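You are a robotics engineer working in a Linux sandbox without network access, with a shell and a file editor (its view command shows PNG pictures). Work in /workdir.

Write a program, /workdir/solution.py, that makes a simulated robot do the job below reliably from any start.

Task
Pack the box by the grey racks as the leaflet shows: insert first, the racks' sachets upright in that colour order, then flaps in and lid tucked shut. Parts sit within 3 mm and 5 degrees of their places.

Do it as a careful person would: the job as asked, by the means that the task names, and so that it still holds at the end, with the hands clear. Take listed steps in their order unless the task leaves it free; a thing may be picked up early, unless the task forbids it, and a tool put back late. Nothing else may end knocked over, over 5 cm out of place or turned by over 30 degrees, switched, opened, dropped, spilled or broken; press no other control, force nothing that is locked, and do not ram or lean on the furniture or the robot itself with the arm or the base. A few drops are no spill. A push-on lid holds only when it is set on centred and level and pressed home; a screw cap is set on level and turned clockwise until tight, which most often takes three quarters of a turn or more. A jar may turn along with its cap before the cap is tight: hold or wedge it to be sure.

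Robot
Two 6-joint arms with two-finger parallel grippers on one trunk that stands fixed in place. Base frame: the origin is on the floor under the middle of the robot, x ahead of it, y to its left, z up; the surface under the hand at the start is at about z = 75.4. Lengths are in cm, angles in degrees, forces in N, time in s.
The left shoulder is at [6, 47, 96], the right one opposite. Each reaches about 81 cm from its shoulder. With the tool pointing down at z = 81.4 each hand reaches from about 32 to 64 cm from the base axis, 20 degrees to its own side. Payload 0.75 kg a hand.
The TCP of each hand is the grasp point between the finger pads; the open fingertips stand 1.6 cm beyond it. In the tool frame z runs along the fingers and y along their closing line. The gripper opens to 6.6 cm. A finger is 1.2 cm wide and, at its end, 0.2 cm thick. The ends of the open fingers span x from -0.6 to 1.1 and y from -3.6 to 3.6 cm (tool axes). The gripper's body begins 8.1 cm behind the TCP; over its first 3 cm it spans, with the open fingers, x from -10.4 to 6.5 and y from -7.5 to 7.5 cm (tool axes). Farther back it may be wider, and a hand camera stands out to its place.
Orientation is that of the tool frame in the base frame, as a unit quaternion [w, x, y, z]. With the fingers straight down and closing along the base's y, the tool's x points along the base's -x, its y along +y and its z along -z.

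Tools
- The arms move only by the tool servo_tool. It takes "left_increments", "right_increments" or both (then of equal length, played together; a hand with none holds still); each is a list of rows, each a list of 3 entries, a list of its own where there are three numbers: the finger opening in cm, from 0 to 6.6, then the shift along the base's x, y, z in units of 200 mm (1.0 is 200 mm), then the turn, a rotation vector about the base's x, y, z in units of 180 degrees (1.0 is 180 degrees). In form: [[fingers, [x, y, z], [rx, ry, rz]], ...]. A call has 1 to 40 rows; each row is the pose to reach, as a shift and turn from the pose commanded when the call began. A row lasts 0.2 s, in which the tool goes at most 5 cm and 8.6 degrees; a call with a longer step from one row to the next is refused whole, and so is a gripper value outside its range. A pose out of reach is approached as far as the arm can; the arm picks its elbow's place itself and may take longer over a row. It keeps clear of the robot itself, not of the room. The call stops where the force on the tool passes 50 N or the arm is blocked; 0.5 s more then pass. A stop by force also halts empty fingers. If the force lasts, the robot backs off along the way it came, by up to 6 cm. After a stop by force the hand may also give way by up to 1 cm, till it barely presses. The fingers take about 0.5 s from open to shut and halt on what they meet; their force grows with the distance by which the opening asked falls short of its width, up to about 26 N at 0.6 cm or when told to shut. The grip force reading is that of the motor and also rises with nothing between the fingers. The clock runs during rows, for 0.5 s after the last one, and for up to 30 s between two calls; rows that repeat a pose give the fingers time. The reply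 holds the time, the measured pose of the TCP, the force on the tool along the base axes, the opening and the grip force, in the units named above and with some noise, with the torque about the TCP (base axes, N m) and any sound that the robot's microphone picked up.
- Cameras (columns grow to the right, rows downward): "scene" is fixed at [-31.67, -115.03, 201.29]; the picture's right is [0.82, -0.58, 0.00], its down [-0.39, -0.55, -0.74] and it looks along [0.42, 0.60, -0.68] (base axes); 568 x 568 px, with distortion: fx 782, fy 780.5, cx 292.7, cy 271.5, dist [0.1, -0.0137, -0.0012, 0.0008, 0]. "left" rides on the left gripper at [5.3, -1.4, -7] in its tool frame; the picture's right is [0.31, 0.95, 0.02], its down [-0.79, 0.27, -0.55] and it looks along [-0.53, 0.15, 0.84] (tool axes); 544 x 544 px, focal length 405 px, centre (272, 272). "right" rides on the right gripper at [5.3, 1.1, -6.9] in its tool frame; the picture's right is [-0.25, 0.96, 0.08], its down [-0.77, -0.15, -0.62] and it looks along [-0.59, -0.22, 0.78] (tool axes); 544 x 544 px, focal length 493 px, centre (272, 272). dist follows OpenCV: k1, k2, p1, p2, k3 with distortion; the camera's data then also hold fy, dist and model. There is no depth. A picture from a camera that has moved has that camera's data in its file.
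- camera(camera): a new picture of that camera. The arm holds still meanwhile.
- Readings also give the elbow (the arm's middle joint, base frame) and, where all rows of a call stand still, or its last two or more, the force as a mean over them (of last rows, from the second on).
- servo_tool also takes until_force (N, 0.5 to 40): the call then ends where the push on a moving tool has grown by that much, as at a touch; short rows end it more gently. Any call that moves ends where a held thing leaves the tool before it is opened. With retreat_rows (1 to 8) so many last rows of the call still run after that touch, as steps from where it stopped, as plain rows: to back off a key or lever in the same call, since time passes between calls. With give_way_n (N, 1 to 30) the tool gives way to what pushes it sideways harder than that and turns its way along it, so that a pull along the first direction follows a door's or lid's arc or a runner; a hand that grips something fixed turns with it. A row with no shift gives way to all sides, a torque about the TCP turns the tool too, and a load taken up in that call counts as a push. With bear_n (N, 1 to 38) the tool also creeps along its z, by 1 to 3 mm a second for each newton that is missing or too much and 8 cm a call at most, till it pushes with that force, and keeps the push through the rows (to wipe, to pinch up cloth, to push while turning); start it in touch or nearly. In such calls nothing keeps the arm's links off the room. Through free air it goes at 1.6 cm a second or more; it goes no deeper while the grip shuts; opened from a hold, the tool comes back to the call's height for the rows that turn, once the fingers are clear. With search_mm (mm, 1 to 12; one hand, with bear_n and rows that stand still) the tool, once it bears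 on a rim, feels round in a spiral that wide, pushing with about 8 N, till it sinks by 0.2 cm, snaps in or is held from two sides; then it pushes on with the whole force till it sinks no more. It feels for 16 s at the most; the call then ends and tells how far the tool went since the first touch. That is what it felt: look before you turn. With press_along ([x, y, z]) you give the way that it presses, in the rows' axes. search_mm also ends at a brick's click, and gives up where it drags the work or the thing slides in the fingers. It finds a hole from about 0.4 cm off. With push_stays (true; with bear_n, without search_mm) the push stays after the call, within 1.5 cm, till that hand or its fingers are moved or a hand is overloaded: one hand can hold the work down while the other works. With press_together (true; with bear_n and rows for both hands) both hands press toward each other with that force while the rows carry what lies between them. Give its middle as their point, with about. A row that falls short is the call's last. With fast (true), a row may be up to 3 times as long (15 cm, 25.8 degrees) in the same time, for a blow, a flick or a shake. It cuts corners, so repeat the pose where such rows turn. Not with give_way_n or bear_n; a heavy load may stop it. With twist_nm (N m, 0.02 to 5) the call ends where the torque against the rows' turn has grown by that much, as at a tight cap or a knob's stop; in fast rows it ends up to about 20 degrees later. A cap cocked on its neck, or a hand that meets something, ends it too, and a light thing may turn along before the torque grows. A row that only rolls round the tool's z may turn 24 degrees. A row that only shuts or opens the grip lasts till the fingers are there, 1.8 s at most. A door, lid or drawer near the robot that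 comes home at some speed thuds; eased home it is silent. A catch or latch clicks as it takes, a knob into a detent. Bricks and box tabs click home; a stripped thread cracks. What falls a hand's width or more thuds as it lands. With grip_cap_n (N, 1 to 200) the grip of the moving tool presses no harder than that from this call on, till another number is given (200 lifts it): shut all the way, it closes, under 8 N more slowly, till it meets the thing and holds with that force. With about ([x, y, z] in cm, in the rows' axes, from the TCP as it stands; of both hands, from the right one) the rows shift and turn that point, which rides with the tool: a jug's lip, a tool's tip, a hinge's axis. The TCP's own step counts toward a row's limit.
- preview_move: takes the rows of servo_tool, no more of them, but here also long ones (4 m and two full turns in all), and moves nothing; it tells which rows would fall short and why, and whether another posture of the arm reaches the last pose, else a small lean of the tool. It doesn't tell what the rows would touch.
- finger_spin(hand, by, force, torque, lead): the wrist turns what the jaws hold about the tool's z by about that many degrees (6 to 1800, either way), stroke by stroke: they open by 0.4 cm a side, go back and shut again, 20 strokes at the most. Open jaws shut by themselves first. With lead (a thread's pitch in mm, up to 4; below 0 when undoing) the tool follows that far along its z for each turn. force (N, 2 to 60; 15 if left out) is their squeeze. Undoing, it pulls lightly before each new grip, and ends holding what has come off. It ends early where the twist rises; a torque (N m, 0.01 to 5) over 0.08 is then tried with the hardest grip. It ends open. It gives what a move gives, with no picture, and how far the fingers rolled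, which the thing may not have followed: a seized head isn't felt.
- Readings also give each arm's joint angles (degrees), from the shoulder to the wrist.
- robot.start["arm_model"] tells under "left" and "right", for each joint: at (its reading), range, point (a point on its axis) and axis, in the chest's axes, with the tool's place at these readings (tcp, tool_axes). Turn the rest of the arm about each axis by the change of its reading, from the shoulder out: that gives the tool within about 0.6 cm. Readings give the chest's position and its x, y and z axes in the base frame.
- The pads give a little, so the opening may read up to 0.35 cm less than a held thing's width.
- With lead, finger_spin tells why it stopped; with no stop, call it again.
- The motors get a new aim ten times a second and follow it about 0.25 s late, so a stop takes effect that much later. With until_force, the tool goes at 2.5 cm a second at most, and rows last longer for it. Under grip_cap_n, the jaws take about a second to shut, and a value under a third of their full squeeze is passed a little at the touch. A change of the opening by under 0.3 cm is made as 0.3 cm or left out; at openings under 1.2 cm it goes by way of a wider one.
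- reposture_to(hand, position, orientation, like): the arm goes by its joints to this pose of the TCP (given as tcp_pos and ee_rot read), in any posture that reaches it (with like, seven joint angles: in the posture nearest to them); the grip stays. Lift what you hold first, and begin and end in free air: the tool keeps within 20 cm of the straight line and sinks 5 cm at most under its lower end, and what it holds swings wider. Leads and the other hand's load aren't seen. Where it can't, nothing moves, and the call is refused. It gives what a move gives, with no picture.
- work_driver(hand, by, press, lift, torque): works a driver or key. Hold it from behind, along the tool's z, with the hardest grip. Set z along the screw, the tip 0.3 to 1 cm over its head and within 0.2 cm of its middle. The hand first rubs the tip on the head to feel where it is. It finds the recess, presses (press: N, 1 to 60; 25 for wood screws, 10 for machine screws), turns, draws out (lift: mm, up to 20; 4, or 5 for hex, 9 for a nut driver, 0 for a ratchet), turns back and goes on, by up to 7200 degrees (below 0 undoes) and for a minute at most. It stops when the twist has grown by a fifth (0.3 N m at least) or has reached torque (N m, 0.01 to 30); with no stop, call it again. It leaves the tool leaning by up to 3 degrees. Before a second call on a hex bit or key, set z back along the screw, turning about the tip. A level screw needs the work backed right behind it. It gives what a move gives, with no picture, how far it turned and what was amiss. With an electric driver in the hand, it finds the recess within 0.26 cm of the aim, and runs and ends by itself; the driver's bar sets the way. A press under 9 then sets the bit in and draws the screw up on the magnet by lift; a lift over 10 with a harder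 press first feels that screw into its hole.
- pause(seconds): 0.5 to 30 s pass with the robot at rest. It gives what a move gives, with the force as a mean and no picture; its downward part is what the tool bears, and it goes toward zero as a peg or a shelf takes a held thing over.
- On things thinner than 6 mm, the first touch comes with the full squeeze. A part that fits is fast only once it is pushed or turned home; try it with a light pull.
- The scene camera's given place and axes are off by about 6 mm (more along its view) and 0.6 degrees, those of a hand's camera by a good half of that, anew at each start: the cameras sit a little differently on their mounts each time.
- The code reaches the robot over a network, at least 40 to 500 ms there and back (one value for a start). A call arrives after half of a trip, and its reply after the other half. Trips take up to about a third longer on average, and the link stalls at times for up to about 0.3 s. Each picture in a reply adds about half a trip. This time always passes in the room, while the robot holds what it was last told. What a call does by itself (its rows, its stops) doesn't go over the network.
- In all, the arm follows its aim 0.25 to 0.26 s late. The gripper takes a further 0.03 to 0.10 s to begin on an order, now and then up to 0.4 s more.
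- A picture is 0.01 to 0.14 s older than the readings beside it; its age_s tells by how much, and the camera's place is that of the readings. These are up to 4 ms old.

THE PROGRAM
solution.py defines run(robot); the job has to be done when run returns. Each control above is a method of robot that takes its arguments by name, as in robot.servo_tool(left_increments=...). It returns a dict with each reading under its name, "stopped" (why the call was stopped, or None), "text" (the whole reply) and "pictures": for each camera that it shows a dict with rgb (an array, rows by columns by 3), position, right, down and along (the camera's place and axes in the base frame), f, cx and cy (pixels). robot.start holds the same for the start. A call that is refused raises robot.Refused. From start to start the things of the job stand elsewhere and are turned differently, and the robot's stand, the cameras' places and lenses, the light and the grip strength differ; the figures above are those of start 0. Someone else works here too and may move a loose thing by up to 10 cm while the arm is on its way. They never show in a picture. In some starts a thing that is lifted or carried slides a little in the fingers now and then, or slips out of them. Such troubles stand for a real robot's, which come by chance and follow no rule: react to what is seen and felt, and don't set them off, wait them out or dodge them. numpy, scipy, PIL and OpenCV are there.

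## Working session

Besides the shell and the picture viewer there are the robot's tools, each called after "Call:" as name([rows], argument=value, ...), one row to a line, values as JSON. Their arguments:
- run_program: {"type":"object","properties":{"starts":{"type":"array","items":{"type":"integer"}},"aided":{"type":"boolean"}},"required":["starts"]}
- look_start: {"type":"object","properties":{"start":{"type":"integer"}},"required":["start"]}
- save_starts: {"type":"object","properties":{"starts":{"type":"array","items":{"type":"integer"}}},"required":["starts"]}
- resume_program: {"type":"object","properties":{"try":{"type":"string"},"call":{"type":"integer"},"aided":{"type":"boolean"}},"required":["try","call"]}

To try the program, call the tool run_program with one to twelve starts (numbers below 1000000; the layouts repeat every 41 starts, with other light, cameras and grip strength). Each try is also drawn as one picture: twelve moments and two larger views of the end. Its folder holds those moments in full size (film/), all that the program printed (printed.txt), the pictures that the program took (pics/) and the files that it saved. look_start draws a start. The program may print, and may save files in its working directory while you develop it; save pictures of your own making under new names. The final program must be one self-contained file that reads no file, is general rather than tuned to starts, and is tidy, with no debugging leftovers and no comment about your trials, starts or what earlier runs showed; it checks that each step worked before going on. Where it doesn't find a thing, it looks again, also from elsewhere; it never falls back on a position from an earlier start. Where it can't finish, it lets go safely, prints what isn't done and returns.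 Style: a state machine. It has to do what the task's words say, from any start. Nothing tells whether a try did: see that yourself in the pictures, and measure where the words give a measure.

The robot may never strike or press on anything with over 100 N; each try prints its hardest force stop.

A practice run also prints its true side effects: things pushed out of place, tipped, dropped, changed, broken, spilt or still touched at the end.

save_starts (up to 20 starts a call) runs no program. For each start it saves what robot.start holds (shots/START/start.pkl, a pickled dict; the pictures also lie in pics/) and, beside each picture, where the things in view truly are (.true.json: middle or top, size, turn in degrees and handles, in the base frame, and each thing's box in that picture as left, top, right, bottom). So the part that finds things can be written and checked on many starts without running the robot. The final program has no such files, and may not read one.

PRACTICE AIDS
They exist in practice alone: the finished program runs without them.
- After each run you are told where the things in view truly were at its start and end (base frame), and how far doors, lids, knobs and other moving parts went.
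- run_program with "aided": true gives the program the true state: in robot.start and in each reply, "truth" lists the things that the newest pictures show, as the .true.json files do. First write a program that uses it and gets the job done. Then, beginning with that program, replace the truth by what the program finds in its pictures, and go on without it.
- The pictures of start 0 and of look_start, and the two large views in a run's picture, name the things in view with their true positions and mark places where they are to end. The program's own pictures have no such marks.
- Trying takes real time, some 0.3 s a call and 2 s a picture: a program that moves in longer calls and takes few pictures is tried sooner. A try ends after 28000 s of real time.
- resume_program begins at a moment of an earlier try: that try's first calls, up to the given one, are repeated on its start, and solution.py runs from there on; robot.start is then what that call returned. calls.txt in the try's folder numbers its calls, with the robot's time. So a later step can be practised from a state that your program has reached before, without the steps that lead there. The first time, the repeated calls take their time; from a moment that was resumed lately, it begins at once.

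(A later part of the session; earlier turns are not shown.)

```bash
cd /workdir && sed -n 1,420p src/70_job.py
```

```text
# ---------------------------------------------------------------- the job

GRIP_CAP = 9
SACHET_BITE, SACHET_HOVER, SACHET_CARRY = 1.35, 8.6, 10.3
SACHET_LEAN, RELEASE_OPENING = 2.4, 0.9
SACHET_STEPS = {"racked": "take_sachet", "held": "aim_sachet", "set": "check_sachet", "lost": "seek_sachet"}
LID_ANGLES = np.r_[0:50, 50:152:2]


class Job:
    """The state machine. Each state is a method that gives the name of the next one."""

    def __init__(self, robot):
        self.rig = Rig(robot)
        self.world, self.scene = self.rig.world, Scene(self.rig)
        self.sachet = self.hand = self.grip = self.pitch = self.taken_at = self.left_at = None
        self.trim = dict.fromkeys(HANDS, 0.05)    # each hand's aim along the slots, learnt from where its sachets land
        self.visits = Counter()    # of each state since the last part was packed

    def insert_top(self):
        T = self.world.thing("insert")
        return pose((0, 0, wrap(yaw_of(T) + 25, 180) - 25), T[:3, 3] + (0, 0, RIB_TOP * self.world.scale))

    def seat(self, sachet):
        """The pose in which a sachet is to end: a hair toward the back, out of the tuck flap's way."""
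        insert = self.scene.insert_in_box
        return self.scene.in_box(shift(0.015 + 0.4 * insert[0, 3], insert[1, 3]) @ box_seat(sachet.slot) @ rot_z(yaw_of(insert)))

    def packed(self):
        return [sachet for sachet in self.scene.sachets if sachet.status == "packed"]

    def held(self):
        return self.world.hand(self.hand) @ self.grip

    def take_up(self, hand, T, outline):
        self.hand, self.taken_at = hand, self.world.hand(hand)
        self.grip = inv(self.taken_at) @ T
        self.scene.loads[hand] = placed(self.grip, outline)

    def let_go(self, opening):
        self.left_at = self.held()
        self.rig.grip(self.hand, opening)
        self.grip, self.scene.loads[self.hand] = None, np.zeros((0, 4))

    def free_hands(self):
        return HANDS if self.grip is None else (OTHER[self.hand],)

    def sight_box(self, picture):
        before, shape = self.scene.box, self.scene.spot("box", picture, 12)
        if not shape:
            raise Trouble("the box can't be seen")
        by, turn = gap(before, self.scene.box)
        if norm(by) > 2 or norm(turn) > 10:
            raise Trouble("the box has moved")
        return shape

    def survey(self):
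        scene = self.scene = Scene(self.rig)
        self.rig.go_both({hand: [shift(27, SIDE[hand] * 21, 106) @ pointing(0, -8)] for hand in HANDS},
                         opening=6.6, grip_cap_n=GRIP_CAP)
        left = scene.find_rack("left", (39, 21))
        right = scene.find_rack("right", left - (0, 43, 0))
        order = scene.read_leaflet()
        first = scene.find("box", HANDS[::-1], (left + right) / 2 + (7, 0, 0))
        for hand in (first, OTHER[first]):
            scene.locate("box", hand, 26, -SIDE[hand] * 10, -8)
            scene.locate("box", hand, 27, -SIDE[hand] * 65, 22)
            scene.park(hand)
        scene.find("insert", ["left"], left + (14, 0, 0))
        sachets = scene.find_sachets("left") + scene.find_sachets("right")
        for sachet, colour in zip(sachets, name_colours([sachet.hue for sachet in sachets], 2)):
            sachet.colour = colour
        if not all(same_colour(sachet.hue, HUES[sachet.colour]) for sachet in sachets):
            raise Trouble("the racks don't show two sachets of each colour")
        scene.sachets = sorted(sachets, key=lambda sachet: order.index(sachet.colour))
        for slot, sachet in enumerate(scene.sachets):
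            sachet.slot = slot
        note(order, [s.colour[0] + s.hand[0] for s in scene.sachets])  #D
        return "place_box"

    def stages(self):
        """The moves that are still to be made: that of the insert, and those of the sachets."""
        scene = self.scene
        insert = [("left", self.insert_top(), shift(z=RIB_TOP))] * ("insert" in scene.known)
        sachets = [(sachet.hand, scene.top_of(sachet), scaled(box_seat(sachet.slot), self.world.scale))
                   for sachet in scene.sachets if sachet.status != "packed"]
        return [moves for moves in (insert, sachets) if moves]

    def place_box(self):
        """Slide the box to where both hands reach it for the next stage of the work."""
        scene, planner = self.scene, Planner(self.scene)
        gain = 1 if "insert" in scene.known else planner.SLIDE_COST
        plan = planner.place_for(scene.box, self.stages(), self.free_hands(), gain)
        if not plan:
            return "next_step"
        hand, route = plan
        note('  plan', hand, route[-1][:2, 3], float(yaw_of(route[-1])))  #D

        def grip(box, above=0.0):
            return planner.box_grip(box, hand, above)

        before = scene.box
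        scene.park(OTHER[hand])
        if norm(gap(before, scene.locate("box", hand))[0]) > 1:
            raise Trouble("the box has moved")
        scene.travel(hand, grip(scene.box, 6), opening=6.6)
        self.sight_box(scene.look(hand))
        self.rig.move(hand, grip(scene.box, 4), opening=3)
        self.rig.settle(hand, grip(scene.box), (0.5, 0.35, 0.3))
        self.rig.grip(hand, 0, grip_cap_n=GRIP_CAP)
        self.rig.move(hand, *[moved(grip(T), (0, 0, 0.3)) for T in [scene.box] + route], speed=6)
        self.rig.move(hand, grip(route[-1]), speed=4)
        self.rig.grip(hand, 3)
        self.rig.move(hand, grip(route[-1], 6))
        self.world.put("box", route[-1], 1)
        if norm(gap(route[-1], scene.locate("box", hand))[0]) > 2:
            raise Trouble("the box didn't come along")
        scene.park(hand)
        return "next_step"

    def next_step(self):
        scene = self.scene
        if scene.insert_in_box is None:
            return "set_insert" if self.grip is not None else "take_insert" if "insert" in scene.known else "check_insert"
        self.sachet = next((sachet for sachet in scene.sachets if sachet.status != "packed"), None)
        if self.sachet:
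            return SACHET_STEPS[self.sachet.status]
        return "check_lid" if scene.stage == "lowered" else "check_flaps"

    def take_insert(self):
        """Grip the insert across its five middle ribs, no deeper than lets the fingers open between them."""
        scene, world, scale = self.scene, self.world, self.world.scale
        before = world.thing("insert")
        if norm(gap(before, scene.locate("insert", "left", 24, yaw_of(self.insert_top())))[0]) > 2:
            return "place_box"
        pitch, _ = Planner(scene).pitch_for("left", self.insert_top(), scene.in_box(shift(z=RIB_TOP)), scene.box)
        span = (4 * RIB_PITCH + 0.55) * scale
        bite = RIB_TOP - RIB_FLANK + finger_depth(0.52, pitch)
        scene.travel("left", tips_at(self.insert_top() @ shift(-2.5), 0, pitch, -2.5), opening=span + 0.35)
        if not world.measure("insert", scene.look("left"), INSERT, 0.65, (12, 8, 5, 3, 2)):
            raise Trouble("the insert isn't under the hand")
        top = self.insert_top() @ shift(0.25)
        self.rig.move("left", *[tips_at(top, 0, pitch, depth) for depth in (-3.7, -2.2)], speed=4.5, rest=0)
        self.rig.settle("left", tips_at(top, 0, pitch, -0.9), (0.25, 0.12, 0.3))
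        self.rig.settle("left", tips_at(top, 0, pitch, bite), (0.3, 0.25, 0.12))
        width = self.rig.grip("left", 0, grip_cap_n=GRIP_CAP)
        note('  width', float(width), float(span), 'pitch', pitch)  #D
        if abs(width - span) > 0.4:
            self.rig.grip("left", min(width + 0.3, 6.6))
            raise Trouble("the fingers missed the insert's ribs")
        self.take_up("left", self.insert_top() @ shift(z=-RIB_TOP * scale),
                     balls_at(lattice(np.linspace(-5, 5, 4), np.linspace(-6.8, 6.8, 5), 0)))
        scene.known.discard("insert")
        self.rig.lift("left", 10.5, speed=8)
        return "set_insert"

    def watch(self, hand, T, tool, headings=(82, 70, 58, 46, 35), pitches=(32, 22)):
        """Turn a hand's camera on the pose T from the box's side, clear of the other hand at the pose tool."""
        avoid = [block(shift(*ball[:3]), (0, 0, -8), (0, 0, 3), ball[3] + 1) for ball in placed(tool, BODY_BALLS)]
        views = [(distance, yaw_of(self.scene.box) - SIDE[hand] * heading, pitch)
                 for heading in headings for pitch in pitches for distance in (26, 30)]
        self.scene.face(hand, T[:3, 3], views, avoid)

    def set_insert(self):
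        scene, world = self.scene, self.world

        def holding(height, back=0.0):
            return scene.in_box(shift(back, 0, height)) @ inv(self.grip)

        self.watch("right", scene.in_box(shift(z=7.5)), holding(7.5))
        self.sight_box(scene.look("right"))
        scene.travel("left", holding(11))
        for height in (9.4, 7.7):
            self.rig.settle("left", holding(height), (0.3, 0.3, 0.4))
            for hand, doubt in (("left", spread(0.2, 0.15, 0.2, 1, 3, 1)), ("right", spread(0.15, 0.05, 0.15, 0.5, 1, 0.5))):
                picture = scene.look(hand)
                fit = fit_shape(picture, INSERT, world.view(picture, self.held()), doubt, (6, 4, 3, 2, 1.5))
                note('  held', hand, float(fit.support), fit.change); mark(picture, fit.pose, INSERT)  #D
                rest = picture.without(apply(fit.pose, INSERT.points))
                if hand == "left":
                    scene.spot("box", rest)
                else:
                    self.sight_box(rest)
                if fit.support > 0.6:
                    self.grip = inv(world.hand("left")) @ world.unview(picture, fit.pose)
                elif hand == "left" and self.rig.arms[hand].squeezes:
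                    return "return_insert"
                elif hand == "left":
                    raise Trouble("the insert isn't in the hand")
            compare(self, 'insert', self.held() @ shift(z=1.35))  #D
        self.rig.move("left", holding(8.8, 0.04), speed=6, rest=0)
        self.rig.settle("left", holding(7.2, 0.04), (0.1, 0.08, 0.3))
        self.rig.move("left", holding(5.7, 0.04), holding(4), holding(2.2), speed=4.5, rest=0)
        miss, _ = gap(holding(2.2), world.hand("left"))
        if norm(miss) > 0.9 or norm(self.rig.settle("left", holding(0.6), (0.13, 0.3, 0.3))) > 0.9:
            self.rig.lift("left", 9, speed=6)
            return "return_insert"
        self.drop_insert()
        return "check_insert"

    def drop_insert(self):
        """Let the insert go, working the fingers until it no longer hangs on them by its ribs."""
        arm = self.rig.arms["left"]
        self.let_go(arm.width + 0.3)
        self.rig.lift("left", 1.2, speed=4.5, rest=0)
        for _ in range(5):
            if self.rig.grip("left", 6.6) > 6.45:
                break
            note('  WEDGED')  #D
            self.rig.grip("left", arm.width - 0.4)
        self.rig.lift("left", 8)

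    def return_insert(self):
        """Set an insert that has turned in the fingers back on the table, to take it anew."""
        self.scene.park("right")
        self.scene.travel("left", moved(self.taken_at, (0, 0, 8)), speed=10)
        self.rig.go("left", moved(self.taken_at, (0, 0, 0.4)), speed=4)
        self.drop_insert()
        return "seek_insert"

    def check_insert(self):
        scene, world = self.scene, self.world
        scene.stage = "open"
        scene.face("left", scene.in_box(shift(z=4))[:3, 3],
                   [(distance, yaw_of(scene.box), pitch) for pitch in (-15, -8, 0, 8, 16) for distance in (24, 21, 19)])
        picture = scene.look("left")
        world.loosen("box", 0.2)
        self.sight_box(picture)
        floor = world.view(picture, scene.in_box(shift(z=BOX_FLOOR)))
        fit = fit_shape(picture, RIBS, floor, spread(0.15, 0.15, 0.1, 0.5, 0.5, 1), (4, 3, 2, 1.2))
        note('  insert in box', float(fit.support), fit.change); mark(picture, fit.pose, RIBS)  #D
        compare(self, 'insert', world.unview(picture, fit.pose) @ shift(z=1.35))  #D
        if fit.support < 0.6:
            return "seek_insert"
        scene.insert_in_box = nudged(np.eye(4), fit.change * [1, 1, 0, 0, 0, 1])
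        self.visits.clear()
        return "place_box"

    def seek_insert(self):
        """Look for a lost insert all along the way that it was carried."""
        self.scene.stage = "empty"
        part = (0.3, 0.8, -0.2)[(self.visits["seek_insert"] - 1) % 3]
        self.scene.find("insert", ["left"], self.taken_at[:3, 3] + part * gap(self.taken_at, self.left_at)[0])
        return "place_box"

    def sight_sachet(self, sachet, views, spans, least):
        """Look at a sachet in its rack until it is about where it was expected."""
        scene, hand = self.scene, sachet.hand
        for _ in range(3):
            top = scene.top_of(sachet)
            scene.face(hand, top[:3, 3] - (0, 0, 1), [(d, yaw_of(top) + heading, p) for d, heading, p in views])
            picture = scene.look(hand)
            expected = self.world.view(picture, top)
            T, quality = search_sachet(picture, sachet.hue, expected, spans)
            note('  sight', float(quality), difference(expected, T)); mark(picture, T)  #D
            if quality < least:
                break
            sachet.sighting = Sighting(hand, picture.joints, T)
            if (np.abs(difference(expected, T)[:2]) < 0.7 * np.array(spans[:2]) + 0.1).all():
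                return
        scene.find_in_rack(sachet)
        raise Trouble(f"the {sachet.colour} sachet isn't where it was")

    def take_sachet(self):
        scene, world, sachet, hand = self.scene, self.world, self.sachet, self.sachet.hand
        self.pitch, _ = Planner(scene).pitch_for(hand, scene.top_of(sachet), self.seat(sachet), scene.box)
        if norm(gap(world.hand(OTHER[hand]), scene.box)[0][:2]) < 14:
            scene.park(OTHER[hand])
        slants = [(d, SIDE[hand] * heading, 8) for heading in (-55, -40, 55) for d in (22, 26)]
        self.sight_sachet(sachet, slants, (2.4, 1.5, 0, 0, 0, 8), 0.3)
        edgewise = [(d, -SIDE[hand] * 15, pitch) for d in (17, 21, 25) for pitch in (5, 15)]
        self.sight_sachet(sachet, edgewise, (0, 0.9, 0, 0, 0, 4), 0.15)
        top = scene.top_of(sachet)
        scene.travel(hand, tips_at(top, 0, self.pitch, -2.5), opening=1.7)
        self.rig.move(hand, tips_at(top, 0, self.pitch, -0.6), speed=5, rest=0)
        self.pinch_sachet(hand, top)
        return self.draw_out(hand, top)

    def pinch_sachet(self, hand, top):
        """Pinch a sachet below its thin seal, going deeper if the fingers find no thickness."""
        for bite in (SACHET_BITE, SACHET_BITE + 0.5):
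            self.rig.settle(hand, tips_at(top, 0, self.pitch, bite), (0.4, 0.25, 0.15))
            width = self.rig.grip(hand, 0, grip_cap_n=GRIP_CAP)
            note('  pitch', self.pitch, 'width', float(width))  #D
            if self.rig.arms[hand].squeezes and width < 0.7:
                return
            if self.rig.grip(hand, width + RELEASE_OPENING) < width + 0.4:
                self.rig.grip(hand, 2.5)
        raise Trouble(f"the fingers missed the {self.sachet.colour} sachet")

    def draw_out(self, hand, top):
        self.sachet.status = "held"
        self.take_up(hand, top, balls_at(lattice(np.linspace(-4.7, 4.7, 5), 0, [0, -3, -6]), 0.2))
        self.grip[1, 3] = 0
        self.rig.lift(hand, 3, speed=5, rest=0)
        self.rig.lift(hand, self.seat(self.sachet)[2, 3] + SACHET_CARRY - self.held()[2, 3], speed=12, rest=0)
        return "aim_sachet"

    def box_in(self, picture):
        """The box's pose as this one picture shows it."""
        shape, doubt = self.sight_box(picture), spread(0.1, 0.1, 0.08, 0.25, 0.25, 0.3)
        return fit_shape(picture, shape, self.world.view(picture, self.scene.box), doubt, (3, 2, 1.2)).pose

    def sight_held(self, cov):
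        """See with the other hand where the sachet hangs over the box, given the doubt about that. Gives the fit."""
        scene, world, hue, picture = self.scene, self.world, self.sachet.hue, self.rig.look(OTHER[self.hand])
        T, quality = search_sachet(picture, hue, world.view(picture, self.held()), (2, 0, 1.2, 0, 12, 0))
        if quality < 0.15:
            raise Trouble(f"the {self.sachet.colour} sachet can't be seen in the hand")
        before = scene.box
        over_box = inv(before) @ self.held()
        expected = self.box_in(scene.past_other_hand(picture).without(apply(T, SACHET_BODY))) @ scaled(over_box, 1 / world.scale)
        slip = difference(expected, T) * [1, 0, 1, 0, 1, 0]
        cov = cov + spread(*difference(before, scene.box)) + spread(*slip) * (norm(slip / [1, 1, 1, 9, 9, 9]) > 0.8)
        fit = fit_sachet(picture, hue, expected, cov + spread(0.03, 0.03, 0.03, 0.2, 0.2, 0.2), T)
        note('  held', float(quality), float(fit.support), fit.change); mark(picture, fit.pose, SACHET)  #D
        self.grip = inv(world.hand(self.hand)) @ scene.box @ nudged(over_box, fit.change)
        hang(self)  #D
        return fit

    def lean(self):
        """A sachet is set down leaning on the rib away from the others, as it would else topple farther."""
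        return -SACHET_LEAN if self.sachet.slot == 9 else SACHET_LEAN

    def holding(self, height):
        """The tool pose that holds the sachet this far above its seat."""
        tall = SACHET_HEIGHT * self.world.scale
        foot = self.seat(self.sachet) @ shift(self.trim[self.hand], 0, height - tall) @ rot_x(self.lean())
        return self.rig.arms[self.hand].within_reach(foot @ shift(z=tall) @ inv(self.grip), foot[:3, 3], 0.45)

    def aim_sachet(self):
        """Measure the sachet over its slot from two sides, and anew if it hung far from where it was thought."""
        hand, other, before = self.hand, OTHER[self.hand], self.grip
        middle = self.seat(self.sachet) @ shift(z=SACHET_HOVER - 5.5)
        self.watch(other, middle, self.holding(SACHET_HOVER), (48, 55, 40, 62), (27, 35))
        picture = self.scene.look(other)
        self.sight_box(picture.without(apply(self.world.view(picture, self.held()), SACHET_BODY)))
        self.scene.travel(hand, self.holding(SACHET_CARRY), speed=12)
        self.rig.settle(hand, self.holding(SACHET_HOVER), (0.6, 0.6, 0.5))
        about_pinch = np.eye(6)
        about_pinch[1, 3] = -np.radians(SACHET_BITE)
        first = self.sight_held(about_pinch @ spread(0.4, 0.2, 0.3, 5, 3, 5) @ about_pinch.T)
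        self.watch(other, middle, self.holding(SACHET_HOVER))
        second = self.sight_held(first.cov)
        sure = min(first.support, second.support) > 0.65 and norm(second.change[3:]) < 3
        if (sure and norm(gap(before, self.grip)[0]) < 0.8) or self.visits["aim_sachet"] % 3 == 0:
            return "set_sachet"
        return "aim_sachet"

    def set_sachet(self):
        """Lower the sachet into its slot as far as the fingers have room."""
        hand = self.hand
        self.rig.move(hand, self.holding(SACHET_HOVER - 1.8), self.holding(4.6), speed=5, rest=0)
        self.rig.settle(hand, self.holding(3.1), (0.25, 0.12, 0.3))
        hang(self)  #D
        side = 1 if self.sachet.slot < 5 else -1
        overlap = self.rim_overlap(self.holding(0), side)
        lift = 0.05 + min(2 * overlap, 0.25)
        goal = moved(self.holding(lift), -side * np.clip(overlap - 0.125, 0, 0.3) * self.scene.box[:3, 1])
        if overlap: note('  overlap', float(overlap))  #D
        miss = self.rig.settle(hand, goal, (0.09, 0.15, 0.22), hop=1.5 - lift)
        trace(self, 'low')  #D
        if norm(miss) > 0.7:
            self.rig.lift(hand, SACHET_HOVER, speed=6)
            return "aim_sachet"
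        return "release_sachet"

    def rim_overlap(self, tool, side):
        """How far an opened finger would stand beyond the rim of the box's side wall, with the tool at this pose."""
        _, ys, zs = apply(inv(self.scene.box) @ tool, (FINGER_BACK + (0, 0.25, 0)) * (1, side, 1)).T / self.world.scale
        return max(np.interp(BOX_Z, zs, side * ys) - (BOX_Y - 0.12), 0)

    def release_sachet(self):
        """Let go, then shut the fingers just above the seat: they take the sachet again if it hasn't sunk in."""
        hand, grip = self.hand, self.grip
        self.let_go(RELEASE_OPENING)
        self.sachet.status = "set"
        lowest = apply(self.world.hand(hand), FINGERTIPS + lattice([-0.85, 0.85], 0, 0))[:, 2].min()
        self.rig.lift(hand, self.seat(self.sachet)[2, 3] + 1.3 - lowest, speed=6, rest=0)
        self.rig.grip(hand, 0)
        trace(self, 'test')  #D
        if self.rig.arms[hand].squeezes:
            return self.draw_out(hand, self.world.hand(hand) @ grip)
        self.rig.lift(hand, 4, opening=1.8, rest=0)
        return "check_sachet"

    def look_into_box(self, headings, pitches):
        """A close picture of the sachets' tops, and the box's pose in it."""
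        scene = self.scene
        views = [(distance, yaw_of(scene.box) - SIDE[self.hand] * heading, pitch)
                 for heading in headings for pitch in pitches for distance in (18, 21)]
        scene.face(self.hand, self.seat(self.sachet)[:3, 3], views)
        picture = scene.look(self.hand)
        return picture, self.box_in(picture)

    def sight_ribs(self, picture, box):
        """Follow the insert, which has a little play in the box."""
        scene = self.scene
        bodies = [apply(box @ box_seat(slot), SACHET_BODY) for slot in range(self.sachet.slot + 1)]
        fit = fit_shape(picture.without(*bodies), RIBS, box @ scene.insert_in_box @ shift(z=BOX_FLOOR),
                        spread(0.08, 0.12, 0.02, 0.1, 0.1, 0.5), (4, 3, 2, 1.2))
        note('  ribs', float(fit.support), fit.count, fit.change)  #D
        if fit.support > 0.7:
            scene.insert_in_box = nudged(scene.insert_in_box, fit.change * [1, 1, 0, 0, 0, 1])

    def check_sachet(self):
        """Measure from above and from the side where the sachet's top edge has come to rest."""
        scene, sachet = self.scene, self.sachet
        self.world.loosen("box", 0.25 if sachet.slot in (0, 9) else 0.1)
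        picture, box = self.look_into_box([0], range(-15, 50, 10))
        self.sight_ribs(picture, box)
        seat = scaled(inv(scene.box) @ self.seat(sachet), 1 / self.world.scale)
        across, edge = top_edge(picture, sachet.hue, box @ seat)
        mark(picture, box @ seat @ shift(y=across), _TOP)  #D
        views = [self.look_into_box((90, 72, 55), range(0, 45, 10))]
        picture = scene.look(OTHER[self.hand])
        with suppress(Trouble):
            views.append((picture, self.box_in(picture)))
```

```bash
cd /workdir && sed -n 420,710p src/70_job.py
```

```text
            views.append((picture, self.box_in(picture)))
        views = [(picture, sachet.hue, box @ seat @ shift(y=across)) for picture, box in views]
        border = max(search_sachet(*view, (0, 0, 0.2, 0, 0, 0))[1] for view in views)
        shifts = [side_edges(*view) for view in views]
        note('  ENDS', (shifts + [None])[:2], 'B', np.array([search_sachet(*view, (0, 0, 0.2, 0, 0, 0))[1] for view in views]))  #D
        seen = [(x, weight) for x, weight in zip([0] + shifts, (0.3, 1, 3)) if x is not None]
        sachet.offset = np.average([x for x, _ in seen], weights=[weight for _, weight in seen]), across
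        top_note(self, sachet, edge, border)  #D
        beside = across < -0.72
        unclear = edge < 0.15 or across > 0.45    # that far over, it may be its neighbour's edge
        if edge + border < 0.15 or (unclear and (beside or sachet.status == "lost")):
            return "seek_sachet"
        if not beside:
            self.trim[self.hand] -= 0.35 * np.clip(sachet.offset[0], -0.25, 0.25)
        if beside or (abs(sachet.offset[0]) > 0.16 + 0.03 * sachet.retaken and sachet.retaken < 3):
            return "retake_sachet"
        sachet.status = "packed"
        self.visits.clear()
        return "place_box"

    def retake_sachet(self):
        """Take a sachet that stands wrongly in the box by its top edge."""
        scene, sachet, hand = self.scene, self.sachet, self.hand
        sachet.retaken += 1
        top = self.seat(sachet) @ shift(*sachet.offset)
        self.pitch, _ = Planner(scene).pitch_for(hand, top, top, scene.box)
        scene.travel(hand, tips_at(top, 0, self.pitch, -5), opening=RELEASE_OPENING)
        self.rig.move(hand, tips_at(top, 0, self.pitch, -2.6), speed=5)
        self.rig.settle(hand, tips_at(top, 0, self.pitch, -1.0), (0.3, 0.12, 0.3))
        self.pinch_sachet(hand, top)
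        return self.draw_out(hand, top)

    def seek_sachet(self):
        """A lost sachet that isn't back in its rack may have dropped into its slot."""
        if not self.scene.find_in_rack(self.sachet):
            return "check_sachet"
        self.sachet.status = "racked"
        return "take_sachet"

    def push(self, hand, *poses, speed=2.5, touching=True, **how):
        """Move in touch with the box, going on where the robot takes a card that springs away for a lost load."""
        for _ in range(4):
            if not self.rig.go(hand, *poses, speed=speed, touching=touching, **how):
                tell(self, hand)  #D
                return
            here = self.world.hand(hand)
            poses = poses[np.argmin([norm(gap(here, T)[0]) for T in poses]):]
        raise Trouble(f"the {hand} hand can't get on")

    def flap_is_in(self, picture, side):
        """Whether a flap's outline shows inside the box. Less proof is asked once it has been folded again and again."""
        box = self.world.view(picture, self.scene.box)
        support = max(edge_support(picture, Shape(flap_parts(side, angle)[0], step=0.2), box) for angle in range(25, 55, 3))
        note('  flaps', side, float(support))  #D
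        return support > 0.71 - 0.1 * max(self.visits["fold_flaps"] - 3, 0)

    def check_flaps(self):
        scene = self.scene
        scene.park("right")
        scene.locate("box", "left", 26, yaw_of(scene.box), 0)
        sachets(self)  #D
        if scene.stage == "open":
            return "fold_flaps"
        picture = scene.look("left")
        doubtful = [side for side in SIDE.values() if not self.flap_is_in(picture, side)]
        if doubtful:
            scene.park("left")
            scene.locate("box", "right", 29, yaw_of(scene.box), 0)
            picture = scene.look("right")
            scene.park("right")
        return "lower_lid" if all(self.flap_is_in(picture, side) for side in doubtful) else "fold_flaps"

    def fold_flaps(self):
        """Fold one flap after the other, while the other hand keeps the box from sliding away."""
        scene, closing = self.scene, Closing(self.scene.box, self.world.scale)
        for hand, z in (("left", 5.9), ("right", 7.3)):
            self.rig.grip(hand, 0)
            scene.travel(hand, closing.flap(hand, 10.3, 11), closing.flap(hand, 10.1, z))
        scene.stage = "folded"
        self.push("left", closing.flap("left", 7.9, 5.9), touching=False)
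        for hand in ("right", "left"):
            self.push(hand, *closing.flap_sweep(hand))
        for hand in HANDS:
            self.push(hand, closing.flap(hand, 5.7, 9), closing.flap(hand, 9, 13), speed=6)
        return "check_flaps"

    def lower_lid(self):
        """Draw the lid forward while both flaps are held in, then crease its hinge."""
        scene, closing = self.scene, Closing(self.scene.box, self.world.scale)
        behind = max(scene.angles["lid"], LID_OPEN) + 12
        scene.travel("left", moved(closing.hook(behind, y=12), (0, 0, 3)), opening=6.6)
        self.rig.grip("right", 0)
        scene.travel("right", closing.flap("right", 7.5, 11))
        self.push("right", *closing.flap_sweep("right")[1:])
        scene.stage, scene.angles["lid"] = "lowered", 70
        self.push("left", *map(closing.hook, (behind, 127, 100)), closing.hook(82, 6.5), closing.drawing(6.6, 27, 8.6), speed=6)
        for opening, lean, z in ((6.6, 27, 6.7), (5.8, 33, 6.7), (5, 36, 6.7), (4, 35, 6.6), (4, 35, 6.1)):
            self.push("left", closing.drawing(opening, lean, z), opening=opening)
        self.push("right", closing.flap("right", 5.7, 7.5), closing.flap("right", 10, 8.5), closing.over_lid(11, 16),
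                  closing.over_lid(4.5, 16), closing.over_lid(4.5, 12.3), speed=6)
        self.push("left", closing.drawing(4, 35, 7.3), closing.drawing(4, 35, 8, 10), speed=4)
        self.push("left", closing.drawing(4, 5, 14, 17), speed=16)
        self.push("right", closing.over_lid(4.5, 7.7), speed=4)
        self.push("right", closing.over_lid(4.5, 14), speed=6)
        scene.angles["lid"] = 30
        return "check_lid"

    def sight_lid(self, heading, pitch):
        """For each of LID_ANGLES, how well one view bears out the lid, and a tuck flap that sticks out from it."""
        scene = self.scene
        views = [(distance, yaw_of(scene.box) + heading - less, pitch) for less in (0, 15, 30) for distance in (26, 23, 30)]
        scene.face("right", scene.in_box(shift(-1, 0, 7))[:3, 3], views)
        picture = scene.look("right")
        self.world.loosen("box", 0.4)
        self.sight_box(picture)
        box = self.world.view(picture, scene.box)
        return [(edge_support(picture, Shape(lid_parts(angle, TUCK_OPEN)[0][:3]), box),
                 max(edge_support(picture, Shape(lid_parts(angle, bend)[0][3:]), box) for bend in range(31, 44, 3)))
                for angle in LID_ANGLES]

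    def check_lid(self):
        """Measure the lid's angle. The rim of an open box looks much like a shut lid, so a wide angle counts for more."""
        scene = self.scene
        scene.park("left")
        support, out = np.mean([self.sight_lid(30, 15), self.sight_lid(75, 30)], axis=0).T
        best = np.argmax(support + 0.5 * np.maximum(out, 0.55) + 0.12 * (LID_ANGLES > 50))
        note('  lid', LID_ANGLES[best], float(support[best]), 'out', float(out[best])); truly(self); sachets(self)  #D
        if support[best] < 0.47:
            raise Trouble("the lid can't be made out")
        lid = scene.angles["lid"] = LID_ANGLES[best]
        if lid > 12 or out[best] > 0.62:
            return "lower_lid" if lid > 50 else "tuck_lid"
        return "press_lid" if lid > 1 or not self.visits["press_lid"] else "finish"

    def finger_ends(self, box):
        """Where the right hand's near and far fingers end, in the nominal lengths and the axes of this box."""
        ends = lattice(0.76, self.rig.arms["right"].width * np.array([0.5, -0.5]), 1.6)
        return apply(inv(box) @ self.world.hand("right"), ends) / self.world.scale

    def sight_held_lid(self):
        """The box's pose and the lid's angle as the right hand sees them from close by, the lid against its fingers."""
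        scene, world, picture = self.scene, self.world, self.scene.look("right")
        (near, far), fits = self.finger_ends(scene.box), []
        for x in np.arange(-2, 1.6, 0.25):
            radius, _, height = far - LID_HINGE - (x, 0, 0)
            lid = shift(x) @ lid_pose(np.degrees(np.arctan2(height, -radius)))
            beyond, _, below = -apply(inv(lid), near) - (LID_LENGTH, 0, 0)
            shape = lid_shape(np.clip(np.degrees(np.arctan2(below, beyond)), TUCK_OPEN, 110))
            expected = world.view(picture, scene.in_box(lid))
            fits.append(fit_shape(picture, shape, expected, spread(0.3, 0.5, 0.15, 1, 1, 2), (12, 8, 5, 3, 2)))
        fit = max(fits, key=lambda fit: fit.support - 0.1 * abs(fit.change[0]))
        lid = world.unview(picture, fit.pose)
        box = pose((0, 0, yaw_of(lid)), lid[:3, 3]) @ shift(*-LID_HINGE * world.scale)
        note('  UNDER', np.array([f.support for f in fits]), float(fit.support), difference(scene.box, box)[[0, 2, 5]], 'near', self.finger_ends(box)[0], 'angle', float(turn_of(inv(box) @ lid)[1]), 'W', self.rig.arms["right"].width); mark(picture, fit.pose, lid_shape(100)); truly(self)  #D
        return box, turn_of(inv(box) @ lid)[1]

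    def tuck_lid(self):
        """With a backstop behind the box, bend the tuck flap by its edge, then lead it in by its face."""
        scene, world, closing = self.scene, self.world, Closing(self.scene.box, self.world.scale)
        yaw = Planner(scene).backstop_yaw(scene.box)
        wide = TUCK_OPENING + 1
        scene.travel("right", closing.astride(-7, 15, 6, wide, aside=4), opening=wide)
        self.rig.grip("left", 0)
        scene.travel("left", closing.backstop(yaw, 2, 6, 5))
        self.rig.move("left", closing.backstop(yaw, 1.8, 0, 1.5), speed=8)
        self.rig.settle("left", closing.backstop(yaw, 1.6), (0.6, 0.4, 0.25))
        self.push("left", closing.backstop(yaw, -0.7))
        self.push("right", *[closing.astride(-8.9, z, 6, wide) for z in (11, 8.4)], speed=5, touching=False)
        (box, angle), stop = self.sight_held_lid(), world.hand("left")
        self.bend_flap(box, angle)
        self.push("left", stop)
        astride = Closing(self.lead_in(box), world.scale).astride
        opening = self.rig.arms["right"].opening
        self.push("right", astride(-5.4, 6.9, 2, opening), astride(-5.6, 6.8, -4, opening))
        self.push("right", *[astride(x, z, 6, opening) for x, z in ((-5.6, 9.5), (-8.3, 10.5), (-8.3, 15))], speed=4)
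        self.push("left", closing.backstop(yaw, 1.5), closing.backstop(yaw, 2, 10, 5), speed=6)
        return "check_lid"

    def bend_flap(self, box, angle):
        """Catch the tuck flap's edge from below with the near finger, lower at each try, and bend the flap down."""
        astride = Closing(box, self.world.scale).astride
        edge = LID_HINGE[2] + np.sin(np.radians([angle, angle - 42])) @ (LID_LENGTH, TUCK_LENGTH)
        z = max(min(7.85, edge - 0.35) - 0.15 * (self.visits["tuck_lid"] - 1), 7)
        lean = min(10 * (8.95 - z), 15)
        self.rig.grip("right", TUCK_OPENING)
        self.rig.settle("right", astride(-6.8, z, lean), (0.4, 0.25, 0.2))
        tell(self, 'right')  #D
        self.push("right", astride(-6.2, z, lean), astride(-5.6, 7.7, 13), astride(-5, 7.7, 13), touching=False)

    def lead_in(self, box):
        """Steer the bent flap between wall and sachets; the grip makes the fine steps. Gives the box's last pose."""
        arm, x, z, angle, aim = self.rig.arms["right"], -np.inf, 0, 90, TUCK_AIM
        for _ in range(22):
            astride, miss, lowered_from = Closing(box, self.world.scale).astride, x - aim, 90
            opening = arm.opening + np.copysign(max(1.4 * abs(miss), 0.31), miss)
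            if z > 7.85 and miss > -0.3:
                self.push("right", astride(min(x, aim + 0.4), 7.45, 6, arm.width), touching=False)
            elif abs(opening - TUCK_OPENING) > 0.75:
                self.push("right", *[astride(aim + 0.1, 7.7, 12)] * bool(miss < -0.3), astride(aim, 7.4, 7),
                          touching=False, opening=TUCK_OPENING)
            elif abs(miss) > 0.115:
                self.rig.grip("right", opening)
            else:
                lowered_from, lower = angle, 7.35 if z > 7.6 else 7 if z > 7.25 else 6.7
                self.push("right", astride(aim - 0.05, lower, 6, arm.width), touching=False)
            box, angle = self.sight_held_lid()
            x, _, z = self.finger_ends(box)[0]
            if angle < 8.4:
                break
            if lowered_from - 0.5 < angle < 11.5:    # the flap's edge stands on the rim
                aim = min(aim + 0.06, TUCK_AIM + 0.15)
        return box

    def press_lid(self):
        closing = Closing(self.scene.box, self.world.scale)
        self.scene.travel("right", closing.astride(-4.1, 11, 0, 2), opening=2)
        self.push("right", closing.astride(-4.1, 8.5, 0, 2), closing.astride(-4.1, 5.8, 0, 2))
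        self.push("right", closing.astride(-4.1, 11, 0, 2), speed=6)
        return "check_lid"

    def finish(self):
        for hand in HANDS:
            self.scene.park(hand)
        print("The box is packed and shut.")
        return "done"

    def raise_hands(self):
        for hand, arm in self.rig.arms.items():
            if hand in self.free_hands() and arm.squeezes:
                self.rig.grip(hand, min(arm.width + 1.5, 6.6))
            here = self.world.hand(hand)
            self.rig.go(hand, moved(here, (0, 0, max(self.world.table + 16 - here[2, 3], 0))), speed=6)

    def recover(self):
        """Get the hands clear, and find out what they still hold and where the box stands."""
        scene = self.scene
        if not scene.sachets:
            return "survey"
        if self.grip is not None and not self.rig.arms[self.hand].squeezes:
            self.let_go(self.rig.arms[self.hand].width)
            if self.sachet:
                self.sachet.status = "lost"
        self.raise_hands()
        hand = max(self.free_hands(), key=lambda hand: SIDE[hand] * scene.box[1, 3])
        scene.park(OTHER[hand])
        self.world.loosen("box", 0.3)
        scene.locate("box", hand)
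        scene.park(hand)
        return "place_box" if scene.stage in ("empty", "open") else "next_step"

    def put_back(self):
        if self.grip is not None:
            self.scene.park(OTHER[self.hand])
            self.scene.travel(self.hand, moved(self.taken_at, (0, 0, 8)), speed=10)
            self.rig.go(self.hand, moved(self.taken_at, (0, 0, 0.3)), speed=4)
            self.let_go(min(self.rig.arms[self.hand].width + 0.7, 6.6))

    def give_up(self):
        scene = self.scene
        for step in (self.put_back, self.raise_hands):
            try:
                step()
            except (Trouble, self.rig.robot.Refused) as trouble:
                print(f"{step.__name__}: {trouble}")
        undone = ["the insert isn't in the box"] * (scene.insert_in_box is None)
        undone += [f"{10 - len(self.packed())} of 10 sachets aren't packed"] * (len(self.packed()) < 10)
        print("Not done:", "; ".join(undone + ["the lid isn't tucked shut"]) + ".")
        return "done"

    def run(self, state="survey"):
        while state != "done":
            snapshot(self, state)  #D
            self.visits[state] += 1
            self.scene.farther = 2 * (self.visits["recover"] % 3)
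            if state != "next_step" and self.visits[state] > (12 if state.startswith(("check", "aim")) else 6):
                state = "give_up"
            try:
                state = getattr(self, state)()
            except (Trouble, self.rig.robot.Refused) as trouble:
                print(f"{state}: {trouble}")
                note('TROUBLE', trouble)  #D
                state = "recover"
        snapshot(self, state)  #D


def run(robot):
    Job(robot).run()
```

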